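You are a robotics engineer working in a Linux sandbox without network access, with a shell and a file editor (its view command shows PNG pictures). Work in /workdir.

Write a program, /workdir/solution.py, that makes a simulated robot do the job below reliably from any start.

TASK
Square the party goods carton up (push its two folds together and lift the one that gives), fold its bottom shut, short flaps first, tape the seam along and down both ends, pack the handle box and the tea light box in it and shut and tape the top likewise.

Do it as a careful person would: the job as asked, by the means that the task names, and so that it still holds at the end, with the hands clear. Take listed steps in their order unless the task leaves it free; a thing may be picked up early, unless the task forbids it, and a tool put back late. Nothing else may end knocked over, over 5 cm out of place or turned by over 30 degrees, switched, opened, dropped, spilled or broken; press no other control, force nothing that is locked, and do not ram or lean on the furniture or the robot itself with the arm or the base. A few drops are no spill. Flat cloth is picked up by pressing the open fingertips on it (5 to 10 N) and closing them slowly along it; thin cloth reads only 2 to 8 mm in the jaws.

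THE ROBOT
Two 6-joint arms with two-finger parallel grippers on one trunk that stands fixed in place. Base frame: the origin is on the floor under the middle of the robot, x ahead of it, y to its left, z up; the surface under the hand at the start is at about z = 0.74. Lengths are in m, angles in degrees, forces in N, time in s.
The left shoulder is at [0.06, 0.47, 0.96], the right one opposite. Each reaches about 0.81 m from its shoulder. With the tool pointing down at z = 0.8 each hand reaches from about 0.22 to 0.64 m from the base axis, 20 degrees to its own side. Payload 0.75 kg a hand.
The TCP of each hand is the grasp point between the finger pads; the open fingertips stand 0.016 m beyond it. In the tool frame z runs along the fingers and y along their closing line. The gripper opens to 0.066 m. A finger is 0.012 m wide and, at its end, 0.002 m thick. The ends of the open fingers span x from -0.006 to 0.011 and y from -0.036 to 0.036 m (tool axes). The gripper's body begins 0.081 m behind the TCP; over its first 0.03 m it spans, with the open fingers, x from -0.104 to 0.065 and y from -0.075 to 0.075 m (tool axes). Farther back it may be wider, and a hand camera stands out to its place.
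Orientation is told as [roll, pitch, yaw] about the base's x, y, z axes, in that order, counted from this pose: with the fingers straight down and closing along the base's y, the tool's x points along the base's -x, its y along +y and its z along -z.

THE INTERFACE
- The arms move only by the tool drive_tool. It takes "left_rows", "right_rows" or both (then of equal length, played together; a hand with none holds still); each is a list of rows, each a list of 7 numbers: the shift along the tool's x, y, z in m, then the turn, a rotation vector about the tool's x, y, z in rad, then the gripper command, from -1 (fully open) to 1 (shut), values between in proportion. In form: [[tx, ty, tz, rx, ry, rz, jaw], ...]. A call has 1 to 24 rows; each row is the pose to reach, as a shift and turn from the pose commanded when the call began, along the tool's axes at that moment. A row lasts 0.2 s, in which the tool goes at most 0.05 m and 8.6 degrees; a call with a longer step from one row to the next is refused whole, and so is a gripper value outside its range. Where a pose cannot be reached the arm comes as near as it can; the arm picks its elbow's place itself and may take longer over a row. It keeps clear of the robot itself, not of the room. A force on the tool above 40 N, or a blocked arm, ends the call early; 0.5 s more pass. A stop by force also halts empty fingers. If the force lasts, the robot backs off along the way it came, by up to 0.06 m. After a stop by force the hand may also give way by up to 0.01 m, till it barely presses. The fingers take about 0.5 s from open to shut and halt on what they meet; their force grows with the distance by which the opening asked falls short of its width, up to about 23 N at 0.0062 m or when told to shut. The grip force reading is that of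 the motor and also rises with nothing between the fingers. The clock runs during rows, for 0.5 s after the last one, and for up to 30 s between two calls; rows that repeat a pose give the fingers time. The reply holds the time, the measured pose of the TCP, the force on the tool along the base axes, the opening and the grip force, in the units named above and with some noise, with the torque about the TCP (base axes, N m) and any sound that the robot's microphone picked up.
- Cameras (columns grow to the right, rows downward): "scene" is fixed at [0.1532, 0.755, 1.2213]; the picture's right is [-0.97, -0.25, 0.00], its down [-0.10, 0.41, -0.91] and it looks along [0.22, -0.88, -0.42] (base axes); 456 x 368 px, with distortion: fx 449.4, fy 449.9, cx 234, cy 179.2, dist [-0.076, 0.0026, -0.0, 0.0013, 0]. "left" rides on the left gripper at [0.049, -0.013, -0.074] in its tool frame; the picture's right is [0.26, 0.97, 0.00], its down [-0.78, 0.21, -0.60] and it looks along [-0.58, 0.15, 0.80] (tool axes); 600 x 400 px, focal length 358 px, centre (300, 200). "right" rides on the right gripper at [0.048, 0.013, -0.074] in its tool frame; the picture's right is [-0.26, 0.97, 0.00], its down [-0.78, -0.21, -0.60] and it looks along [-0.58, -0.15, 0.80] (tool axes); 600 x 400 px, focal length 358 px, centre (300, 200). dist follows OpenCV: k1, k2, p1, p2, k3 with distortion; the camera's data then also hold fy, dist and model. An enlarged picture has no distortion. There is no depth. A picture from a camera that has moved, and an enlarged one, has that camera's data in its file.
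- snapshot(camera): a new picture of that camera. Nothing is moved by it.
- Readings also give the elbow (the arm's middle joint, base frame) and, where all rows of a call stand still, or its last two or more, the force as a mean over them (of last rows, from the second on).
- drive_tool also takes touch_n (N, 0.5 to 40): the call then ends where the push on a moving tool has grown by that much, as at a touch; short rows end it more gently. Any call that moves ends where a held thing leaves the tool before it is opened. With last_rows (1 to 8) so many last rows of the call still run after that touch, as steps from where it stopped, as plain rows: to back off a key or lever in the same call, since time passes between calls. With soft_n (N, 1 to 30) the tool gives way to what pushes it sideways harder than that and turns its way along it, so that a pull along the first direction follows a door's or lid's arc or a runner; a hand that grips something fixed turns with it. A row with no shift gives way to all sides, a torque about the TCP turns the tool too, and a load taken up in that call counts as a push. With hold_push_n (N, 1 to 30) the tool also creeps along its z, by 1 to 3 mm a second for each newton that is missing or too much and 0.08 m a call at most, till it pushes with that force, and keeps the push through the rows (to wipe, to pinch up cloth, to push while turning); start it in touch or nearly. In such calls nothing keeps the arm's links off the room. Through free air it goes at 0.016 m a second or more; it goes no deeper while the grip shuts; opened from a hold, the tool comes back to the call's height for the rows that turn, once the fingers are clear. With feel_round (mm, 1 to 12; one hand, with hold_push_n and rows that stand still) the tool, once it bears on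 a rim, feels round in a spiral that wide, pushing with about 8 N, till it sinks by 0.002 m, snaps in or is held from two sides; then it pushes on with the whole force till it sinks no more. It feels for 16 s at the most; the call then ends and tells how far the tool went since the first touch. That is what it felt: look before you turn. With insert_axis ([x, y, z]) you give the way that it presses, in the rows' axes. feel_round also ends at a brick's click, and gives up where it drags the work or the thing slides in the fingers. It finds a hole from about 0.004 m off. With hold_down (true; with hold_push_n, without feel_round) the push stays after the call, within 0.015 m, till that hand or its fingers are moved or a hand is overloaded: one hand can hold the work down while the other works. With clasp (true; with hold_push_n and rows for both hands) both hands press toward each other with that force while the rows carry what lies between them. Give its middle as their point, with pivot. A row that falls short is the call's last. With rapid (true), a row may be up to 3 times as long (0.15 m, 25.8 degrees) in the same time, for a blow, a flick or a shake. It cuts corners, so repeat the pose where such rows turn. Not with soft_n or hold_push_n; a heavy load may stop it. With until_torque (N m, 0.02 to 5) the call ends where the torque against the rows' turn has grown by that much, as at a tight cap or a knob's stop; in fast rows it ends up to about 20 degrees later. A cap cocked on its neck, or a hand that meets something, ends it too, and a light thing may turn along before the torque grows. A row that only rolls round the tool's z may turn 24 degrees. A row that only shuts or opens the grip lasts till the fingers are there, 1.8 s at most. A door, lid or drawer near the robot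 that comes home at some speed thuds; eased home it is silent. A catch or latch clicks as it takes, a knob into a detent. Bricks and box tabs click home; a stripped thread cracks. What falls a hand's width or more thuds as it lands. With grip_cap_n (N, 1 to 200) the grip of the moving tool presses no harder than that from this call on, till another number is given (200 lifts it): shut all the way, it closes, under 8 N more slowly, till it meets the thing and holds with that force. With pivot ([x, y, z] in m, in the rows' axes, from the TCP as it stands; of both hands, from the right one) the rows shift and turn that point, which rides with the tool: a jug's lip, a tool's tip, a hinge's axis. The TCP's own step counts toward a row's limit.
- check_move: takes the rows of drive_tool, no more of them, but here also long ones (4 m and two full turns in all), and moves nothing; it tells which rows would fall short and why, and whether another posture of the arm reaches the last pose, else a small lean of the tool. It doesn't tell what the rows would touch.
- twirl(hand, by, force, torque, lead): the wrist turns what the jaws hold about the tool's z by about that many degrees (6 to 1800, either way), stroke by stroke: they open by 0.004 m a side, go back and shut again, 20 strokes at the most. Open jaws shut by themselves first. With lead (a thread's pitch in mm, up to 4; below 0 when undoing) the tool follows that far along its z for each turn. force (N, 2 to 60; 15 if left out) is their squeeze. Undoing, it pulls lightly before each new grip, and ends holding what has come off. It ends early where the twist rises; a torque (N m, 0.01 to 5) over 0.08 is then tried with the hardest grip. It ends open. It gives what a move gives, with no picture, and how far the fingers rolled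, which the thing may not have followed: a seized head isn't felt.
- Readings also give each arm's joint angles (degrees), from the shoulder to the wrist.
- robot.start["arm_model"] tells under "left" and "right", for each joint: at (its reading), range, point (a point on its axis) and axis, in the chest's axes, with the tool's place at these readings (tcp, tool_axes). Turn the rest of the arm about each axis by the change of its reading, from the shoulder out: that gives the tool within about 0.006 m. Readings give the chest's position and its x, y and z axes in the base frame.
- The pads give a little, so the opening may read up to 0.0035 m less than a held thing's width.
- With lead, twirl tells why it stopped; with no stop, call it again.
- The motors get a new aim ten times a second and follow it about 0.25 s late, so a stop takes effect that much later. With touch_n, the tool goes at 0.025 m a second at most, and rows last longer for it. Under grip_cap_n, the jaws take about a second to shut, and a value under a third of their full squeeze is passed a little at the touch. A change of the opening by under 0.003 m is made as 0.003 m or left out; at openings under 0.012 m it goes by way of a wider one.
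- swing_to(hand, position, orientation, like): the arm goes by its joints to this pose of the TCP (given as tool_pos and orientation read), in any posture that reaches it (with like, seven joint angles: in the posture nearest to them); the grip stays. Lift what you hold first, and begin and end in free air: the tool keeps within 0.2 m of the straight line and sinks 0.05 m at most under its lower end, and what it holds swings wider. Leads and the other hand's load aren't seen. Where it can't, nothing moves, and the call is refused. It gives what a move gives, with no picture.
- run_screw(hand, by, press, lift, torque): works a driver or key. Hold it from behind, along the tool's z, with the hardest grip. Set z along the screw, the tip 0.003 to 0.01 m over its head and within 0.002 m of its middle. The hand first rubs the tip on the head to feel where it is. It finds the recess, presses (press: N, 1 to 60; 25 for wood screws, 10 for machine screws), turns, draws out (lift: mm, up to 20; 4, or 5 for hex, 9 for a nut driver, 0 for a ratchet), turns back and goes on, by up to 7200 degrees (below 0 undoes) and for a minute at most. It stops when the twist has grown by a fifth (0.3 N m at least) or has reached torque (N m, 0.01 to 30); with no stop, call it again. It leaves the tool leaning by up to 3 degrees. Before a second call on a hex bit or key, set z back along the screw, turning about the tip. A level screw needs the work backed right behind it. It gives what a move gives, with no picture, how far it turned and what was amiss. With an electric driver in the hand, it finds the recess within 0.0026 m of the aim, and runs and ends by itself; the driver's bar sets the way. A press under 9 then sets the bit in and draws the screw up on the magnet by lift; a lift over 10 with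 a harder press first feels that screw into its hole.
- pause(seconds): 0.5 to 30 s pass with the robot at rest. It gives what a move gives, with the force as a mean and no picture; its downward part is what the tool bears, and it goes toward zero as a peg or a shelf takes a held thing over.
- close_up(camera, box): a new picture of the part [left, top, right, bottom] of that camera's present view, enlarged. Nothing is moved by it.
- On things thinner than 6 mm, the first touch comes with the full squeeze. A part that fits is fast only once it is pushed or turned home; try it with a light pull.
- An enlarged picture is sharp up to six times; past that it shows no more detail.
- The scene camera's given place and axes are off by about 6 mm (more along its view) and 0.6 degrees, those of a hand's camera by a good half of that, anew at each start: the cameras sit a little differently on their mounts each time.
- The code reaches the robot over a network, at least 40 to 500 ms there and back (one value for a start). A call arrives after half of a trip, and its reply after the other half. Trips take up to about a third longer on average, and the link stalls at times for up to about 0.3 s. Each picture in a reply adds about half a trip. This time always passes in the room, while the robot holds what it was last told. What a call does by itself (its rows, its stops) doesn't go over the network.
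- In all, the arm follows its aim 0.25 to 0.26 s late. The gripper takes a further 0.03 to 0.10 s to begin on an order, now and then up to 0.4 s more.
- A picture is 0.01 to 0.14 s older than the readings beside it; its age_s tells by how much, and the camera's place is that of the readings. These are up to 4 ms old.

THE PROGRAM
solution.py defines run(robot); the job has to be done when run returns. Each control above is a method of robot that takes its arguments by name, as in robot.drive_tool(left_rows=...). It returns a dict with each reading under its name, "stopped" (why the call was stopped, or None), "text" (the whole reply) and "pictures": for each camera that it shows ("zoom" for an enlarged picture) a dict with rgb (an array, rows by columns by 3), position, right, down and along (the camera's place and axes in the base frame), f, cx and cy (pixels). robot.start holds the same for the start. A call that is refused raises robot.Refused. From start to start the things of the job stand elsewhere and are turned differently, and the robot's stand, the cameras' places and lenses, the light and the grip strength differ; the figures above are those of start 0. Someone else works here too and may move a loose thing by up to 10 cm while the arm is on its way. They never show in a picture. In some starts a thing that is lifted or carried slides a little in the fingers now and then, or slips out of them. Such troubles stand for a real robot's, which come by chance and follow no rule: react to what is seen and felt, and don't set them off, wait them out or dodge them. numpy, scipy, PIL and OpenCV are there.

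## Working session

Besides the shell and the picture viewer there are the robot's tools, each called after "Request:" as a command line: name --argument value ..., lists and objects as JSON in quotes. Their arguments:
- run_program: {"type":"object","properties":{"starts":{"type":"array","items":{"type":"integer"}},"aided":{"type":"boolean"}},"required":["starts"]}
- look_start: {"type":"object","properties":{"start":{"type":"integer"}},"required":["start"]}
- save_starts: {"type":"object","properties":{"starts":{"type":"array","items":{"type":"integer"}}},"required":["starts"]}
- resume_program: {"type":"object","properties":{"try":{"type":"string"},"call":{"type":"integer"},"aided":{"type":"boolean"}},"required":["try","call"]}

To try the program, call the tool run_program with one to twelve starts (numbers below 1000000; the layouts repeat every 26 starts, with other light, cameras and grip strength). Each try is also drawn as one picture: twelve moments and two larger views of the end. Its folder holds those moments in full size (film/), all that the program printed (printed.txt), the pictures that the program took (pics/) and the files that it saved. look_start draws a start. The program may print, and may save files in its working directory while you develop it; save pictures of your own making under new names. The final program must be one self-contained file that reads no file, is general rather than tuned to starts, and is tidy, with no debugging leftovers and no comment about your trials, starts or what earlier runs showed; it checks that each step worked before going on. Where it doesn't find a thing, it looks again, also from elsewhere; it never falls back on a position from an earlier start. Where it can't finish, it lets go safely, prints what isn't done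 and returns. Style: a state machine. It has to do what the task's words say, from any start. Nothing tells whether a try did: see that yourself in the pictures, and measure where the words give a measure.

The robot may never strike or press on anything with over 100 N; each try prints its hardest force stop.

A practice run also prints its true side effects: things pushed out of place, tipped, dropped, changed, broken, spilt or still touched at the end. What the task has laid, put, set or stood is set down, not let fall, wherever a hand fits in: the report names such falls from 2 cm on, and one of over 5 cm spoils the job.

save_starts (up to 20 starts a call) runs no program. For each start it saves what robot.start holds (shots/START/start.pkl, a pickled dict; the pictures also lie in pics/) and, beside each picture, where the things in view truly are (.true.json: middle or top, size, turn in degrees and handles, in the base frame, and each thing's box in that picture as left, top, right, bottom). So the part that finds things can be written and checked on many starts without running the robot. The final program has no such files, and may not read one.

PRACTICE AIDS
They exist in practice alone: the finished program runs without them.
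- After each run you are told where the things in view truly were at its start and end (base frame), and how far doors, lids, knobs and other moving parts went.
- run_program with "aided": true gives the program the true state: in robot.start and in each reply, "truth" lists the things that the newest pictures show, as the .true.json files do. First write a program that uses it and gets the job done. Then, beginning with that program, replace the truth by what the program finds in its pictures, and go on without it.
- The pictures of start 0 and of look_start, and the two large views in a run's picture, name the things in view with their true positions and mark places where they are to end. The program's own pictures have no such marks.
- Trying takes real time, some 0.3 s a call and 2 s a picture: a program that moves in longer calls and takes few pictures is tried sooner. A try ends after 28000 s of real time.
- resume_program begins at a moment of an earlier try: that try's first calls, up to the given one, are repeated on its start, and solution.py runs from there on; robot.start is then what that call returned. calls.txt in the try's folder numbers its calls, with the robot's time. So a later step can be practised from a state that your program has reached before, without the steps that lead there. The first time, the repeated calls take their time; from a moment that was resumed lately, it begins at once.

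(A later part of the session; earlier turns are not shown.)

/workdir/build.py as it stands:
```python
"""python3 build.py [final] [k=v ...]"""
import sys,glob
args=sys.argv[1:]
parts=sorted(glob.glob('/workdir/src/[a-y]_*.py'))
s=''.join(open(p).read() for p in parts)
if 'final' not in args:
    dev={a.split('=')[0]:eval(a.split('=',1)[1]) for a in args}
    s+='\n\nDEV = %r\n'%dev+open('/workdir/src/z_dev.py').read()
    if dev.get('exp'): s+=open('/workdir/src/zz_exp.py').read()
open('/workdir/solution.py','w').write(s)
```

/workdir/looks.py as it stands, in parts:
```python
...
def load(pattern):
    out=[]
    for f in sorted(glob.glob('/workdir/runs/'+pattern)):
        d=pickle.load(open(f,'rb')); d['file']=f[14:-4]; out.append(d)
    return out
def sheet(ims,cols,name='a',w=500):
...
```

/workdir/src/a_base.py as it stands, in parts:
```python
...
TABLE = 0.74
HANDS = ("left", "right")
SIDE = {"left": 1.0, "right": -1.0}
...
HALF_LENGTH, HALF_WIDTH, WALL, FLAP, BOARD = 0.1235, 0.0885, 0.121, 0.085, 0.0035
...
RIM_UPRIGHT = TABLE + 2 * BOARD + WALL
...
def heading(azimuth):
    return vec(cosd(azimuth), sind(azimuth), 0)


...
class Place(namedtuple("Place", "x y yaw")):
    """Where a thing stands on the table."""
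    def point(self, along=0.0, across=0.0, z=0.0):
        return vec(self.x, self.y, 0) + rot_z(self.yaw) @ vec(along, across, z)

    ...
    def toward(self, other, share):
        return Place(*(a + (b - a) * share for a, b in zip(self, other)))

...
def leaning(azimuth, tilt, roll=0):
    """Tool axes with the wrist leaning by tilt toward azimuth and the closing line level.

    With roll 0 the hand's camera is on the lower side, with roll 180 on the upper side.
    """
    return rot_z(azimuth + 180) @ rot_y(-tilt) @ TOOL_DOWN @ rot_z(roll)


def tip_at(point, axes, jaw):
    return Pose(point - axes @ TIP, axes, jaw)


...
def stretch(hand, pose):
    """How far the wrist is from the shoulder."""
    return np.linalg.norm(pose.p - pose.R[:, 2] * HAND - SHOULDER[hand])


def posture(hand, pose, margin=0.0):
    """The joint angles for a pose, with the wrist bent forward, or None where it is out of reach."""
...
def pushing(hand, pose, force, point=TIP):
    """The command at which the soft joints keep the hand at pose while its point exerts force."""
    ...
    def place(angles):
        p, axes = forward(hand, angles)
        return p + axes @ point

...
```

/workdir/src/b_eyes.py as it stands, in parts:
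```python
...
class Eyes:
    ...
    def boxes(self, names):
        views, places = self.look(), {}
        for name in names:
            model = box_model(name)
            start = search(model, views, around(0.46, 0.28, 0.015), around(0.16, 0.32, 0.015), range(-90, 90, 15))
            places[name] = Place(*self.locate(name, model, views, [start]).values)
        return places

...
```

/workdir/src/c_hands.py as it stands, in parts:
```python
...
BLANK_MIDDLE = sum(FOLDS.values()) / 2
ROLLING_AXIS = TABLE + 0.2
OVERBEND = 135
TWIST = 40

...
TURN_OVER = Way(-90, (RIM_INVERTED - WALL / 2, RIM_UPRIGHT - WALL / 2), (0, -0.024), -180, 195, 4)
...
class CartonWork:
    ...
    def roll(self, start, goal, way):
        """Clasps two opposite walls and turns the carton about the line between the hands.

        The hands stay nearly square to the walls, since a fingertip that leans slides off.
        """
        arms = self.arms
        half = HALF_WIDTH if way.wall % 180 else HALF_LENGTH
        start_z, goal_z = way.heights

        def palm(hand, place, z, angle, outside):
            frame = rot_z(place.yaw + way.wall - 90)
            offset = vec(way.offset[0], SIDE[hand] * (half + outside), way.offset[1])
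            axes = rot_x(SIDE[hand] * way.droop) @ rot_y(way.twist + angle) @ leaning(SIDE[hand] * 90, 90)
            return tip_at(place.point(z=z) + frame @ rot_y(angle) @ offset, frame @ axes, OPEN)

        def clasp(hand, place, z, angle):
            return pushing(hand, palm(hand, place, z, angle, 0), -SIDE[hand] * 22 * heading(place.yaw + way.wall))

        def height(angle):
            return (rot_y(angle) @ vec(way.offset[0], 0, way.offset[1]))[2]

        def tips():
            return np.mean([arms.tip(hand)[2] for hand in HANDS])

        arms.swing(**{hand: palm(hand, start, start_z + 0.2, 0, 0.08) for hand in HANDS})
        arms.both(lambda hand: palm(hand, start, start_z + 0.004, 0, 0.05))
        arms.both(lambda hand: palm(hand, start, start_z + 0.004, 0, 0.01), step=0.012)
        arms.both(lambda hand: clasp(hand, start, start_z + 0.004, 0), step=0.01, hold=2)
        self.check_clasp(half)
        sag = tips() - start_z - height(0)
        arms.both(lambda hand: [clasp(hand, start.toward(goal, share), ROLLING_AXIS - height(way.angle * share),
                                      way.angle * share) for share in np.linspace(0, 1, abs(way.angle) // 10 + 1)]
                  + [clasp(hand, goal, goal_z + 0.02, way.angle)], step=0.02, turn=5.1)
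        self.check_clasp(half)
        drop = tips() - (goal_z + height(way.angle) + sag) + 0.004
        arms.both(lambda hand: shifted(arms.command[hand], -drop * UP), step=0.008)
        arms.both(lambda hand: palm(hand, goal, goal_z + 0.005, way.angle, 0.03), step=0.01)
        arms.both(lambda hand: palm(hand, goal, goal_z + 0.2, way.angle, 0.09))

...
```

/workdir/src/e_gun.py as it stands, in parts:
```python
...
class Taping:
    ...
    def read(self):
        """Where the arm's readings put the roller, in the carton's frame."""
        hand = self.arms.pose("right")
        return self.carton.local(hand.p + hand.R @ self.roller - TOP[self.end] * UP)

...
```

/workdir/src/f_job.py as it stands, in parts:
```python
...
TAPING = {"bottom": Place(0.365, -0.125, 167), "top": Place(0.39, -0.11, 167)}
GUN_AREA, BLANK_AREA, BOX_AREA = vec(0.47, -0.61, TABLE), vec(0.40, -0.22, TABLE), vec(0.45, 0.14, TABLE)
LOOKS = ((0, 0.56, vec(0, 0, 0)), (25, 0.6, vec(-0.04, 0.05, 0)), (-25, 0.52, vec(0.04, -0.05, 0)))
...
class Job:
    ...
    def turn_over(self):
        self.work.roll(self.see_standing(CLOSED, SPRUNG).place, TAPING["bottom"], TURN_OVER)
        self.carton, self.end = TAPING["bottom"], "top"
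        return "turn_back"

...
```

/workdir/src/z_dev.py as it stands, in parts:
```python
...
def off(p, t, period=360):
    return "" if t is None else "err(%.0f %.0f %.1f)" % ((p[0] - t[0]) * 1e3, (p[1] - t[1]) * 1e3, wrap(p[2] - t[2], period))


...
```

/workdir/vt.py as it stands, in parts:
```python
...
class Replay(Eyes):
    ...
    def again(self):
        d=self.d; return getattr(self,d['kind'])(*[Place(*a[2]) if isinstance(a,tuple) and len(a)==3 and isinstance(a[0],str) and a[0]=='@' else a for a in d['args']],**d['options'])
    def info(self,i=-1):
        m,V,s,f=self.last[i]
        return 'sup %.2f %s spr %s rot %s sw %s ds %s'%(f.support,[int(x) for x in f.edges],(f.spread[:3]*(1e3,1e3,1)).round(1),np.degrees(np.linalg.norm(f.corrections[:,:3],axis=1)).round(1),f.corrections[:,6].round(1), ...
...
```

```bash
cd /workdir; cat src/z_dev.py; cat looks.py; cat vt.py; ls runs/102_start14 | head -50; tail -30 runs/102_start14/printed.txt
```

```text
# ---------------------------------------------------------------------------- DEV ONLY
import pickle, os, traceback
np.set_printoptions(precision=4, suppress=True, linewidth=170)
SEEN = dict(truth={}, fresh=[], pictures={}, fits=[])
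mm = lambda v: "(" + " ".join("%.0f" % (x * 1e3) for x in v) + ")"
show = lambda p: "(%.0f %.0f %.1f)" % (p[0] * 1e3, p[1] * 1e3, p[2])


def off(p, t, period=360):
    return "" if t is None else "err(%.0f %.0f %.1f)" % ((p[0] - t[0]) * 1e3, (p[1] - t[1]) * 1e3, wrap(p[2] - t[2], period))


def true_middle():
    t = SEEN["truth"]
    if "carton" not in SEEN["fresh"] or "carton back wall" not in SEEN["fresh"]:
        return Place(*t["carton inside top"]["centre"][:2], t["carton inside top"]["yaw"]) if "carton inside top" in SEEN["fresh"] else None
    c = (vec(*t["carton"]["centre"]) + vec(*t["carton back wall"]["centre"])) / 2
    return Place(c[0], c[1], t["carton"]["yaw"])


def true_roller(hand):
    g = SEEN["truth"]["blue tape gun"]
    h = vec(*g["handles"][0]); d = unit(vec(*g["centre"]) - h)
    y = -unit(hand.R[:, 1] - d * (hand.R[:, 1] @ d)); a = math.degrees(math.atan2(0.017, 0.0935))
    return h + 0.235 * (d * cosd(a) - y * sind(a)) - 0.0335 * (y * cosd(a) + d * sind(a))


def describe(kind, result, args, arms):
    t = {k: v for k, v in SEEN["truth"].items() if k in SEEN["fresh"]}
    flaps = " ".join("".join(w[0] for w in k.split()[1:]) + "=%.0f" % v["now"] for k, v in sorted(t.items()) if "now" in v and "carton" in k and abs(v["now"]) > 1.5 and ("wall" not in k or "left" in k))
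    thing = lambda n, add=0: (*t[n]["centre"][:2], t[n]["yaw"] + add) if n in t else None
    if kind.startswith("gun"):
        g = t.get("blue tape gun")
        return show(result) + off(result, g and (*Place(*g["handles"][0][:2], g["yaw"]).point(0.13, 0.0265)[:2], g["yaw"]))
    if kind == "boxes": return " ".join(n[0] + show(p) + off(p, thing(n), 180) for n, p in result.items())
    if kind == "box_below": return args[0][0] + show(result) + off(result, thing(args[0]), 180)
    if kind == "lying": return show(result[0]) + off(result[0], thing("carton", 180)) + " open %.0f " % result[1] + flaps
    if kind == "standing": return show(result.place) + off(result.place, true_middle(), 180) + " skew %.0f short %s long %s | " % (result.skew, result.short_flaps.round(), result.long_flaps.round()) + flaps
    if kind == "roller":
        c, r = result; tc = true_middle(); hand = arms.pose("right")
        text = show(c) + off(c, tc, 180) + " at " + mm(c.local(r)) + " hand " + mm((r - hand.p) @ hand.R)
        if tc and "blue tape gun" in t: text += " err " + mm(c.local(r) - tc._replace(yaw=c.yaw + wrap(tc.yaw - c.yaw, 180)).local(true_roller(hand)))
        return text
    if kind == "roller_on_top":
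        tc = true_middle()
        return mm(result) + (" true " + mm(tc._replace(yaw=args[0].yaw + wrap(tc.yaw - args[0].yaw, 180)).local(true_roller(arms.pose("right")))[:2]) if tc and "blue tape gun" in t else "")
    return str(result)


def logged(kind):
    plain_method = getattr(Eyes, kind)
    def method(self, *args, **options):
        SEEN.update(fresh=[], pictures={}, fits=[]); mounts = copy.deepcopy(self.mounts); text = "UNSEEN"
        try:
            result = plain_method(self, *args, **options)
            try: text = describe(kind, result, args, self.arms)
            except Exception as e: text = repr(e)
            return result
        finally:
            print("   [%d] %s %s sup %s" % (self.arms.count, kind, text, " ".join(SEEN["fits"])))
            pickle.dump(dict(kind=kind, call=self.arms.count, pictures=SEEN["pictures"], truth=SEEN["truth"], fresh=SEEN["fresh"], mounts=mounts,
                             hands={h: tuple(self.arms.pose(h, self.arms.width(h))) for h in HANDS}, args=[plain(a) for a in args], options=options),
                        open("look_%03d_%s.pkl" % (self.arms.count, kind), "wb"))
    setattr(Eyes, kind, method)
for kind in [k for k in vars(Eyes) if not k.startswith("_") and k not in ("look", "hand_view", "locate", "shut")]: logged(kind)
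_fit = fit
def fit(model, views, start, slack, **options):
    found = _fit(model, views, start, slack, **options)
    if slack[0] > 1e-5: SEEN["fits"].append("%.2f" % found.support)
    return found


_call = Arms.call
Arms.count = 0
def _counted(self, tool, **arguments):
    self.count += 1
    reply = _call(self, tool, **arguments)
    if tool == "snapshot":
        SEEN["pictures"][arguments["camera"]] = reply["pictures"][arguments["camera"]]
        for thing in reply.get("truth") or []:
            name = thing["name"].replace("party goods ", "")
            SEEN["truth"][name] = thing; SEEN["fresh"].append(name)
    return reply
Arms.call = _counted
def spy(arms, camera=None):
    if not (camera or DEV.get("spy")): return ""
    t = {x["name"].replace("party goods ", ""): x for x in arms.call("snapshot", camera=camera or DEV["spy"]).get("truth") or []}
    if "carton" not in t or "carton back wall" not in t: return str([(k, v["now"]) for k, v in t.items() if "wall" in k])
    c = (vec(*t["carton"]["centre"]) + vec(*t["carton back wall"]["centre"])) / 2
    return "C %s %s %s lw %s" % (np.round(c * 1e3).astype(int), t["carton"]["yaw"], t["carton"].get("tilt"), [t.get("carton " + k, {}).get("now") for k in ("left wall", "left bottom flap", "right bottom flap", "left top flap")])
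_drive = Arms.drive
def _traced(self, rows, options):
    try:
        _drive(self, rows, options)
    finally:
        where = [f for f in traceback.extract_stack() if f.filename.endswith("solution.py") and f.name not in ("run", "drive", "move", "_traced", "both", "swing", "settle", "grip", "go", "_go", "press")][-1]
        f = lambda v, k=1: "(" + " ".join("%.0f" % (x * k) for x in v) + ")"
        heard = " ".join(line[6:] for line in self.readings["text"].splitlines() if line.startswith("heard"))
        with open("trace.txt", "a") as out:
            print("[%d] %s:%d" % (self.count, where.name, where.lineno), *["%s %s d%s F%s w%.0f" % (h[0], f(self.tip(h), 1e3), f(self.tip(h) - rows[h][-1].p - rows[h][-1].R @ TIP, 1e3), f(self.readings[h + "_wrist_force"]), self.width(h) * 1e3) for h in rows], self.readings["stopped"] or "", heard, spy(self), file=out)
Arms.drive = _traced
_plain_go = Taping.go
def _go(self, along, z, lean):
    torque = _plain_go(self, along, z, lean); arms = self.arms; hand = arms.pose("right"); carton = self.carton
    heard = " ".join(line[6:] for line in arms.readings["text"].splitlines() if line.startswith("heard")); true = ""
    if DEV.get("roller"):
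        SEEN["fresh"] = []; arms.call("snapshot", camera="right"); arms.call("snapshot", camera=DEV["roller"])
        if true_middle(): SEEN["middle"] = true_middle()._replace(yaw=carton.yaw + wrap(true_middle().yaw - carton.yaw, 180))
        carton = SEEN.get("middle", carton)
        g = SEEN["truth"]["blue tape gun"]; d = carton.local(vec(*g["handles"][0])) - carton.local(true_roller(hand))
        true = "true" + "*" * ("middle" in SEEN) + mm(carton.local(true_roller(hand) - TOP[self.end] * UP)) + " lean %.0f" % math.degrees(math.atan2(d[0], d[2])) + " C" + show(carton) + " F" + mm(arms.force("right") @ rot_z(carton.yaw) / 1e3)
    print("[%d]" % arms.count, mm((along, z, lean / 1e3)), "side %.0f" % (self.trim[1] * 1e3), "read", mm(self.read()), "est", mm(self.where()), true, "T%.2f" % torque, "w%.1f" % (arms.width("right") * 1e3), heard, file=open("tape.txt", "a"))
    return torque
Taping.go = _go


def plain(v):
    if isinstance(v, (Place, Pose, Grasp)): return ("@", type(v).__name__, tuple(v))
    if isinstance(v, dict): return {k: plain(x) for k, x in v.items()}
    return v


def unplain(v):
    if isinstance(v, tuple) and v and isinstance(v[0], str) and v[0] == "@": return globals()[v[1]](*v[2])
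    if isinstance(v, dict): return {k: unplain(x) for k, x in v.items()}
    return v


def data(o):
    return {k: plain(v) for k, v in vars(o).items() if k not in ("robot", "readings", "arms", "eyes", "work", "box_work", "gun_work")}


def run(robot):
    job = Job(robot)
    parts = dict(job=job, arms=job.arms, eyes=job.eyes, gun=job.gun_work)
    state = "survey"
    if DEV.get("resume"):
        import glob
        saved = pickle.load(open(glob.glob("/workdir/runs/%s*/at_%03d_*.pkl" % DEV["resume"])[0], "rb"))
        state = DEV.get("state", saved["state"])
        for k, o in parts.items(): vars(o).update(unplain(saved[k]))
        job.arms.call("pause", seconds=0.5)
    if DEV.get("exp"):
        return experiment(job)
    count, seen = 0, []
    while state and count < DEV.get("states", 70):
        count += 1
        seen.append(state)
        if seen[-6:] == [state] * 6: break
        print("== [%d] %s t=%.0f" % (job.arms.count, state, job.arms.readings["time_s"]))
        pickle.dump(dict(state=state, **{k: data(o) for k, o in parts.items()}), open("at_%03d_%s.pkl" % (job.arms.count, state), "wb"))
        if state == DEV.get("until") and count > 1: break
        try:
            state = getattr(job, state)()
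        except Trouble as trouble:
            print("TROUBLE", trouble, [(f.name, f.lineno) for f in traceback.extract_tb(trouble.__traceback__) if not f.name.startswith("_")][1:-1])
            for h in HANDS: print(h, job.arms.pose(h).p, job.arms.readings[h + "_joint angles"], job.arms.readings[h + "_wrist_force"])
            break
import glob,pickle,sys,numpy as np
from PIL import Image, ImageDraw
def load(pattern):
    out=[]
    for f in sorted(glob.glob('/workdir/runs/'+pattern)):
        d=pickle.load(open(f,'rb')); d['file']=f[14:-4]; out.append(d)
    return out
def sheet(ims,cols,name='a',w=500):
    ims=[(Image.fromarray(np.ascontiguousarray(i).astype(np.uint8)).convert('RGB'),t) for i,t in ims]
    ims=[(i.resize((w,int(i.height*w/i.width)),Image.LANCZOS),t) for i,t in ims]
    h=max(i.height for i,_ in ims)
    W=Image.new('RGB',(w*cols,h*((len(ims)+cols-1)//cols)))
    for k,(i,t) in enumerate(ims):
        ImageDraw.Draw(i).text((3,3),t,fill=(255,255,0)); W.paste(i,((k%cols)*w,(k//cols)*h))
    W.save('/workdir/view/%s.png'%name)
import sys,time; sys.path.insert(0,'/workdir')
from looks import *
exec(open('/workdir/src/a_base.py').read()+open('/workdir/src/b_eyes.py').read())
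np.set_printoptions(precision=3,suppress=True,linewidth=200)
def views_of(d,cams=('left','right','scene')):
    return [View(d['pictures'][c], vec(*d['hands'][c][0]) if c!='scene' else None) for c in cams if c in d['pictures']]
PAL=dict(mat=(0,160,0),card=(200,160,110),tape=(255,200,0),orange=(255,80,0),purple=(170,0,255),blue=(0,90,255),light=(255,255,255),dark=(40,40,40))
def classes(v): return sum(s[...,None]*np.array(PAL[k]) for k,s in v.shares.items())
def overlay(v,model,values,corr,crop=True):
    faces=placed(model,values); edges=edge_spots(faces,np.ptp(faces[:, 0], axis=0).max()/60)
    keep,n,off,sharp=find_outline(v,v.evidence(model.colours),faces,edges,corr,6)
    px=v.project(spots(faces,edges[0][keep],edges[1][keep]),corr)
    im=cv2.resize(np.clip((v.rgb/255)**0.7*255,0,255).astype(np.uint8),None,fx=3,fy=3,interpolation=cv2.INTER_CUBIC)
    for p,o,s in zip(px,off,sharp):
        cv2.circle(im,tuple(int(x) for x in p*3+1.5),2,(0,255,255) if s and abs(o)<2.5 else (255,0,0) if abs(o)>=2.5 else (255,255,255),-1)
    if crop and len(px):
        c=(px.min(0)+px.max(0))/2*3; h=max(np.ptp(px,axis=0).max()*3*0.6,90)
        im=cv2.getRectSubPix(im,(int(2*h),int(1.6*h)),tuple(float(x) for x in c))
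    return im
def true_standing(d,near):
    t=d['truth']
    if 'carton' not in d['fresh'] or 'carton back wall' not in d['fresh']: return None
    c=(vec(*t['carton']['centre'])+vec(*t['carton back wall']['centre']))/2
    return vec(c[0],c[1],near+wrap(t['carton']['yaw']-near,180))
class Replay(Eyes):
    def __init__(self,d):
        class A:
            def pose(s,h): return Pose(*d['hands'][h])
            def width(s,h): return d['hands'][h][2]
            def call(s,tool,camera): return dict(pictures=d['pictures'])
        Eyes.__init__(self,A()); self.d=d; self.last=[]
        if 'mounts' in d: self.mounts=copy.deepcopy(d['mounts'])
    def look(self,cameras=('left','right','scene')): self.V=Eyes.look(self,[c for c in cameras if c in self.d['pictures']]); return self.V
    def locate(self,name,model,views,starts,slack=(0.03,0.03,12),least=0,**k):
        F=[fit(model,views,s,vec(*slack),**k) for s in starts]; i=int(np.argmax([f.support for f in F])); self.all=F
        self.last.append((model,views,starts[i],F[i])); return F[i]
    def again(self):
        d=self.d; return getattr(self,d['kind'])(*[Place(*a[2]) if isinstance(a,tuple) and len(a)==3 and isinstance(a[0],str) and a[0]=='@' else a for a in d['args']],**d['options'])
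    def info(self,i=-1):
        m,V,s,f=self.last[i]
        return 'sup %.2f %s spr %s rot %s sw %s ds %s'%(f.support,[int(x) for x in f.edges],(f.spread[:3]*(1e3,1e3,1)).round(1),np.degrees(np.linalg.norm(f.corrections[:,:3],axis=1)).round(1),f.corrections[:,6].round(1),((f.values-s)[:3]*(1e3,1e3,1)).round(0))
    def pics(self,i=-1):
        m,V,s,f=self.last[i]; return [(overlay(v,m,f.values,c),self.d['file']) for v,c in zip(V,f.corrections)]
def err(p,t,period=360): return '%5.1f %5.1f %5.1f'%((p[0]-t[0])*1e3,(p[1]-t[1])*1e3,wrap(p[2]-t[2],period))
def true_gun(d):
    if 'blue tape gun' not in d['truth']: return (0,0,0)
    g=d['truth']['blue tape gun']; return (*Place(*g["handles"][0][:2], g["yaw"]).point(0.13, 0.0265)[:2], g["yaw"])
def true_of(d,n,add=0): t=d['truth'][n]; return (*t['centre'][:2],t['yaw']+add)
def true_roller(d):
    g = d['truth']["blue tape gun"]; hand = Pose(*d['hands']['right'])
    h = vec(*g["handles"][0]); dd = unit(vec(*g["centre"]) - h)
    y = -unit(hand.R[:, 1] - dd * (hand.R[:, 1] @ dd)); a = math.degrees(math.atan2(0.017, 0.0935))
    return h + 0.235 * (dd * cosd(a) - y * sind(a)) - 0.0335 * (y * cosd(a) + dd * sind(a))
at_198_tape.pkl
at_266_return_gun.pkl
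at_277_turn_over.pkl
calls.txt
film
film.png
look_206_roller.pkl
look_209_roller.pkl
look_224_roller_on_top.pkl
look_226_roller_on_top.pkl
look_228_roller_on_top.pkl
look_230_roller_on_top.pkl
look_232_roller_on_top.pkl
look_234_roller_on_top.pkl
look_236_roller_on_top.pkl
look_238_roller_on_top.pkl
look_266_bare_seam.pkl
look_277_gun.pkl
look_282_standing.pkl
pics
printed.txt
solution.py
tape.txt
trace.txt
      seam -3 1.5 0.47
   [209] roller (365 -140 165.6) at (-154 -4 959) hand (135 35 171) sup 0.86 0.84
far rips 3 2
      seam -1 -0.3 0.21
   [224] roller_on_top (-85 2) true (-88 -2) sup 0.63
      seam -6 0.6 0.20
   [226] roller_on_top (-67 0) true (-72 -4) sup 0.65
      seam -4 0.0 0.18
   [228] roller_on_top (-48 -7) true (-52 -10) sup 0.67
      seam 0 0.6 0.17
   [230] roller_on_top (-28 -7) true (-31 -9) sup 0.69
      seam -0 0.6 0.18
   [232] roller_on_top (-27 -2) true (-31 -4) sup 0.69
      seam 0 0.6 0.18
   [234] roller_on_top (-6 -4) true (-9 -6) sup 0.67
      seam 0 -0.6 0.19
   [236] roller_on_top (15 -3) true (12 -4) sup 0.70
      seam 0 -0.6 0.18
   [238] roller_on_top (36 -2) true (33 -3) sup 0.71
near rips 3
      seam 0 -0.6 0.29
   [266] bare_seam 0.0 sup 0.75
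== [266] return_gun t=521
   [277] gun (618 -487 25.3)err(3 12 1.3) sup 0.73
== [277] turn_over t=555
   [282] standing (371 -121 166.9)err(7 6 0.9) skew -2 short [90. 85.] long [85. 88.] | bbf=90 fbf=90 lbf=93 lw=88 sup 0.91 0.83
span 0.003
TROUBLE stopped in row 4 (left hand): the arm was blocked (hand on something outside) [('turn_over', 1612), ('roll', 952), ('both', 303), ('move', 287)]
left [ 0.4247 -0.0225  0.9418] [36.2, 45.9, 0.0, 78.9, 101.1, 68.1, -39.8] [-5.2, 3.9, 0.4]
right [ 0.3679 -0.2298  0.9415] [9.8, 17.5, 0.0, 138.6, 109.1, 77.8, -72.0] [-0.3, 0.6, -1.8]
```

View /workdir/runs/102_start14/film.png

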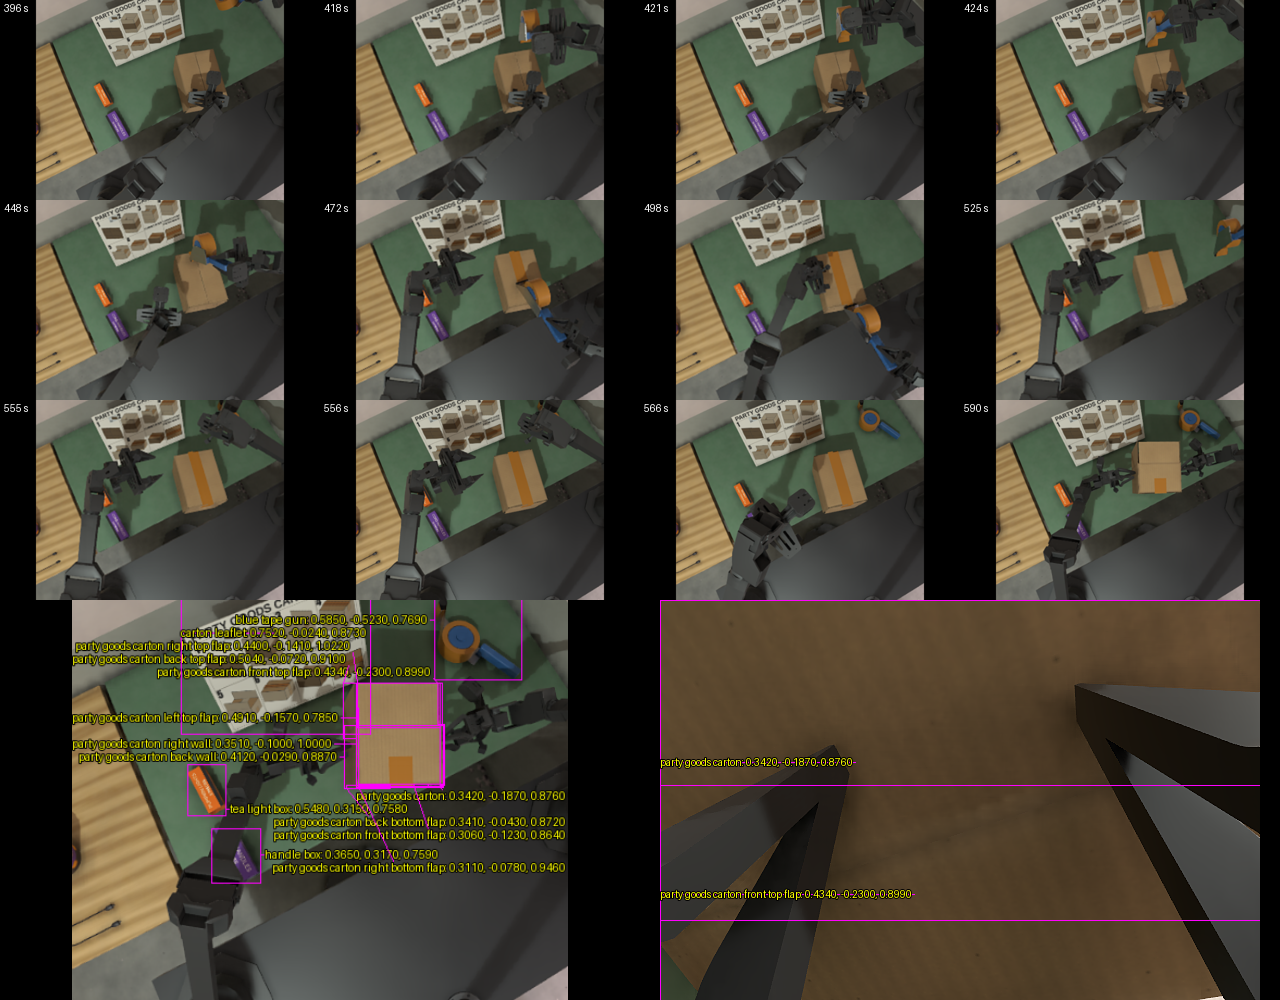

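```bash
cd /workdir; tail -12 runs/102_start14/trace.txt; tail -8 runs/102_start14/calls.txt | cut -c1-400; ls runs/102_start14/film; grep -n "roll" runs/067*/trace.txt | tail -14
```

```text
[273] put_back:1264 r (530 -563 748) d(-2 5 -3) F(-6 1 3) w66   
[274] put_back:1265 r (531 -564 876) d(-1 4 -17) F(1 -0 -5) w66   
[275] see:1465 r (460 -225 1060) d(1 0 -11) F(1 -1 -4) w66   
[278] see:1465 l (273 129 1194) d(2 -2 -7) F(0 -1 -4) w66 r (298 -433 1204) d(2 -3 -2) F(4 1 4) w66   
[279] see:1465 l (260 156 1211) d(2 -2 -6) F(2 -3 -1) w66 r (258 -441 1216) d(0 -4 -1) F(5 0 6) w66   
[283] roll:946 l (308 41 1106) d(-2 0 4) F(2 0 3) w66 r (303 -296 1110) d(-1 -2 4) F(1 -1 3) w66   
[284] roll:946 l (408 43 1067) d(-1 -0 5) F(1 -0 2) w66 r (332 -286 1066) d(-0 -1 5) F(0 -1 3) w66   
[285] roll:947 l (403 16 869) d(1 2 4) F(-6 3 4) w66 r (339 -252 869) d(-0 4 3) F(-2 -1 4) w66   
[286] roll:948 l (391 -23 869) d(-2 2 3) F(-5 4 4) w66 r (349 -215 870) d(1 2 4) F(-4 -3 4) w66   
[287] roll:949 l (390 -34 869) d(57 36 -0) F(-3 26 5) w66 r (357 -211 870) d(20 -21 2) F(-9 -21 5) w66   
[288] roll:952 l (417 -39 941) d(69 42 -1) F(2 21 1) w66 r (370 -215 941) d(14 -20 -1) F(-9 -19 0) w65   
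[289] roll:952 l (418 -37 941) d(91 36 84) F(-5 4 0) w66 r (368 -214 940) d(35 -19 86) F(-0 1 -2) w66 stopped in row 4 (left hand): the arm was blocked (hand on something outside); the commanded pose is now the measured one  
282 565.8 s snapshot
283 572.5 s drive_tool
284 575.6 s drive_tool
285 577.9 s drive_tool
286 579.7 s drive_tool
287 582.5 s drive_tool
288 588.2 s drive_tool
289 589.8 s drive_tool
00_396s.png
01_418s.png
02_421s.png
03_424s.png
04_448s.png
05_472s.png
06_498s.png
07_525s.png
08_555s.png
09_556s.png
10_566s.png
11_590s.png
89:[205] roll:431 l (324 46 1102) d(-2 0 3) F(1 -1 3) w66 r (323 -291 1081) d(-2 0 2) F(1 -1 2) w66  
90:[206] roll:431 l (378 35 1068) d(-2 -1 6) F(0 0 3) w66 r (343 -300 1063) d(-1 -0 2) F(1 -0 2) w66  
91:[207] roll:432 l (379 6 863) d(2 1 -2) F(-5 4 5) w66 r (346 -268 868) d(-1 2 2) F(-3 -1 4) w66  
92:[208] roll:433 l (373 -33 867) d(1 1 2) F(-5 6 5) w66 r (352 -229 869) d(0 1 3) F(-2 -1 3) w66  
93:[209] roll:434 l (362 -48 868) d(38 25 -3) F(-4 27 5) w66 r (352 -217 870) d(16 -17 3) F(-5 -21 3) w66  
94:[210] roll:437 l (395 -51 940) d(50 29 -3) F(-3 20 2) w66 r (374 -219 940) d(19 -21 -1) F(2 -17 -7) w66  
95:[211] roll:437 l (381 -41 853) d(53 32 -4) F(-1 23 5) w66 r (339 -207 856) d(6 -12 2) F(-8 -19 4) w66  
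96:[212] roll:442 l (381 -40 834) d(53 33 -3) F(-2 24 6) w66 r (340 -207 836) d(7 -12 1) F(-8 -19 4) w66  
97:[213] roll:443 l (392 -12 826) d(0 -2 -10) F(7 -6 -6) w66 r (341 -236 838) d(2 5 1) F(3 2 -0) w66  
98:[214] roll:444 l (406 45 1021) d(1 -4 -10) F(4 -4 -4) w66 r (324 -299 1029) d(-1 -0 -3) F(1 1 -6) w66  
```

```bash
cd /workdir; python3 - <<'E'
import re
p='src/c_hands.py'; s=open(p).read()
old=s[s.index("        def clasp(hand, place, z, angle):"):s.index("        def height(angle):")]
new='''        def clasp(hand, place, z, angle):
            def pressed(one, force):
                return pushing(one, palm(one, place, z, angle, 0), -SIDE[one] * force * heading(place.yaw + way.wall))

            give = max(np.linalg.norm(pressed(one, CLASP).p - pressed(one, 0).p) for one in HANDS)
            return pressed(hand, CLASP * min(1, MOST_GIVE / give))

'''
s=s.replace(old,new)
s=s.replace("ROLLING_AXIS = TABLE + 0.2\n","ROLLING_AXIS = TABLE + 0.2\nCLASP, MOST_GIVE = 22, 0.06\n")
s=s.replace('''        The hands stay nearly square to the walls, since a fingertip that leans slides off.
''','''        The hands stay nearly square to the walls, since a fingertip that leans slides off. They press
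        less hard where an arm would give so far that it counts as blocked.
''')
s=s.replace('''[clasp(hand, start.toward(goal, share), ROLLING_AXIS - height(way.angle * share),
                                      way.angle * share) for share in np.linspace(0, 1, abs(way.angle) // 10 + 1)]''','''[clasp(hand, start.toward(goal, min(2 * share, 1)),
                                      ROLLING_AXIS - height(way.angle * share), way.angle * share)
                                for share in np.linspace(0, 1, abs(way.angle) // 10 + 1)]''')
open(p,'w').write(s)
p='src/f_job.py'; s=open(p).read()
s=s.replace('''GUN_AREA, BLANK''','''TURNED_OVER = Place(0.365, -0.125, 177)
GUN_AREA, BLANK''')
s=s.replace('''.place, TAPING["bottom"], TURN_OVER)
        self.carton, self.end = TAPING["bottom"], "top"''','''.place, TURNED_OVER, TURN_OVER)
        self.carton, self.end = TURNED_OVER, "top"''')
open(p,'w').write(s)
E
cat > /tmp/chk.py <<'E'
exec(open('/workdir/src/a_base.py').read()+open('/workdir/src/c_hands.py').read())
np.set_printoptions(precision=3,suppress=True)
for yaw in (177,150,120,90):
    pl=Place(0.365,-0.125,177).toward(Place(0.365,-0.045,90),(177-yaw)/87)
    pose=tip_at(pl.point(0,HALF_WIDTH,RIM_UPRIGHT+FLAP-0.03),leaning(pl.yaw+180,12),0)
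    print(yaw,posture('right',pose),stretch('right',pose))
E
python3 /tmp/chk.py; python3 build.py "resume=('102_start14',277)"
```

```text
177 [  36.629   16.406   92.303    7.723   80.672 -142.251] 0.4608022836070981
150 [  42.504   12.236   98.427   11.945   73.342 -111.333] 0.4391285026363073
120 [ 51.804  12.283  98.359  12.263  65.349 -72.936] 0.4393747640707324
90 [ 60.527  18.871  88.558   6.638  62.246 -32.036] 0.4734102815319231
```

Request:
resume_program --try "102_start14" --call 277 --aided true

```text
start 14: the program ran to its end; ended at 649 s after 47 calls; force stops 0; side effects: none; picture: runs/103_start14/film.png
truly, at the start (base frame, m): party goods carton middle [0.442, -0.072, 0.742], turned -72.0 degrees; handle box middle [0.407, 0.299, 0.759], turned 96.0 degrees; party goods carton inside top [0.39, -0.089, 0.828], turned -72.0 degrees; tea light box middle [0.561, 0.269, 0.758], turned 33.0 degrees; party goods carton left bottom flap middle [0.336, -0.07, 0.749], turned to 0.0 degrees (shut 90.0, open 0.0); party goods carton front bottom flap middle [0.343, -0.104, 0.742], turned to 0.0 degrees (shut 90.0, open 0.0); party goods carton left wall middle [0.431, -0.039, 0.749], turned to 2.0 degrees (shut 90.0, open 0.0); party goods carton back bottom flap middle [0.396, -0.266, 0.752], turned to 0.0 degrees (shut 90.0, open 0.0); party goods carton back wall middle [0.495, -0.234, 0.752], turned to 178.0 degrees (shut 90.0, open 0.0); party goods carton left top flap middle [0.526, -0.008, 0.749], turned to 0.0 degrees (shut 90.0, open 0.0); party goods carton front top flap middle [0.541, -0.04, 0.742], turned to 0.0 degrees (shut 90.0, open 0.0); party goods carton back top flap middle [0.594, -0.201, 0.752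], turned to -0.0 degrees (shut 90.0, open 0.0)
truly, at the end (base frame, m): party goods carton middle [0.283, -0.042, 0.802], turned 89.0 degrees; handle box middle [0.365, 0.317, 0.759], turned -176.0 degrees; party goods carton inside top [0.37, -0.043, 0.748], turned 89.0 degrees; tea light box middle [0.548, 0.315, 0.758], turned 3.0 degrees; party goods carton left top flap middle [0.369, -0.161, 0.902], turned to 0.2 degrees (shut 90.0, open 0.0); cord end middle [0.387, 0.673, 0.746], turned 180.0 degrees; cord end middle [0.341, 0.673, 0.746], turned 0.0 degrees; small bucket middle [0.56, 0.744, 0.794], turned -102.0 degrees; party goods carton front top flap middle [0.282, -0.042, 0.906], turned to -1.1 degrees (shut 90.0, open 0.0); party goods carton left wall middle [0.369, -0.161, 0.802], turned to 87.8 degrees (shut 90.0, open 0.0); party goods carton back top flap middle [0.456, -0.037, 0.906], turned to 0.9 degrees (shut 90.0, open 0.0)
truly, parts that move: party goods carton left bottom flap turns from 90 (shut) to 0 (open) degrees: 0 at the start, 0 to 93.3 on the way, 89.9 at the end; party goods carton front bottom flap turns from 90 (shut) to 0 (open) degrees: 0 at the start, 0 to 90.4 on the way, 90.2 at the end; party goods carton left wall turns from 90 (shut) to 0 (open) degrees: 2 at the start, 2 to 87.8 on the way, 87.8 at the end; party goods carton back bottom flap turns from 90 (shut) to 0 (open) degrees: 0 at the start, 0 to 90.3 on the way, 90.2 at the end; party goods carton back wall turns from 90 (shut) to 0 (open) degrees: 178 at the start, 92.2 to 178 on the way, 92.2 at the end; party goods carton left top flap turns from 90 (shut) to 0 (open) degrees: 0 at the start, 0 to 0.2 on the way, 0.2 at the end; party goods carton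 front top flap turns from 90 (shut) to 0 (open) degrees: 0 at the start, -1.1 to 1.6 on the way, -1.1 at the end; party goods carton back top flap turns from 90 (shut) to 0 (open) degrees: -0 at the start, -0.6 to 5.3 on the way, 0.9 at the end
== [278] turn_over t=557
   [283] standing (371 -121 167.0)err(7 6 1.0) skew -2 short [90. 85.] long [85. 89.] | bbf=90 fbf=90 lbf=93 lw=88 sup 0.92 0.82
span 0.0033
span 0.0096
== [293] turn_back t=601
   [297] standing (353 -116 169.6)err(2 1 0.6) skew 1 short [0. 3.] long [5. 6.] |  sup 0.94
flap 0.0024
== [304] turn_back t=625
   [308] standing (371 -44 88.6) skew 2 short [11.  6.] long [1. 3.] | lw=88 sup 0.90
== [308] pack t=629
   [312] standing (370 -44 88.5) skew 2 short [8. 6.] long [0. 3.] | lw=88 sup 0.89
   [316] boxes UNSEEN sup 0.00
   [320] boxes UNSEEN sup 0.10
   [324] boxes UNSEEN sup 0.32
TROUBLE the handle box is not seen [('pack', 1630), ('see', 1479), ('see', 1476), ('<lambda>', 1630), ('method', 1698), ('boxes', 724)]
left [0.427  0.5508 1.0568] [-19.4, 8.9, 0.0, 80.8, 13.4, 99.5, -123.1] [-6.8, -3.2, -3.4]
right [ 0.2602 -0.3457  1.1548] [20.5, -26.5, 0.0, 98.6, 13.6, 99.9, -56.3] [-1.5, 0.1, -2.4]
```

```bash
cd /workdir; cat > /tmp/v.py <<'E'
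exec(open('/workdir/vt.py').read())
ims=[]
for d in load('103_start14/look_3*boxes.pkl'):
    r=Replay(d); print(r.again(), r.info())
    ims+=[(v.rgb,d['file']) for v in r.V]
sheet(ims,3,w=420)
E
python3 /tmp/v.py
```

```text
{'handle box': Place(x=np.float64(0.19382988081234898), y=np.float64(-0.10094493632566423), yaw=np.float64(-81.39019963693161))} sup 0.00 [0, 0, 0] spr [11.3 13.6  3.1] rot [4.  1.2 0.2] sw [0.  0.5 0.1] ds [ 19. -21.  -6.]
{'handle box': Place(x=np.float64(0.23692458924168788), y=np.float64(-0.0305585706954099), yaw=np.float64(-78.27374636865969))} sup 0.10 [6, 26, 44] spr [8.4 9.5 1.9] rot [1.3 4.3 0.2] sw [0.  0.8 0.3] ds [62. 19. -3.]
{'handle box': Place(x=np.float64(0.2869034690203143), y=np.float64(0.31392423793810686), yaw=np.float64(0.005224011035517506))} sup 0.32 [84, 36, 84] spr [8.2 8.  2.1] rot [4.9 6.9 0.1] sw [-0.1  0.5  0.4] ds [ -8.   4. -15.]
```

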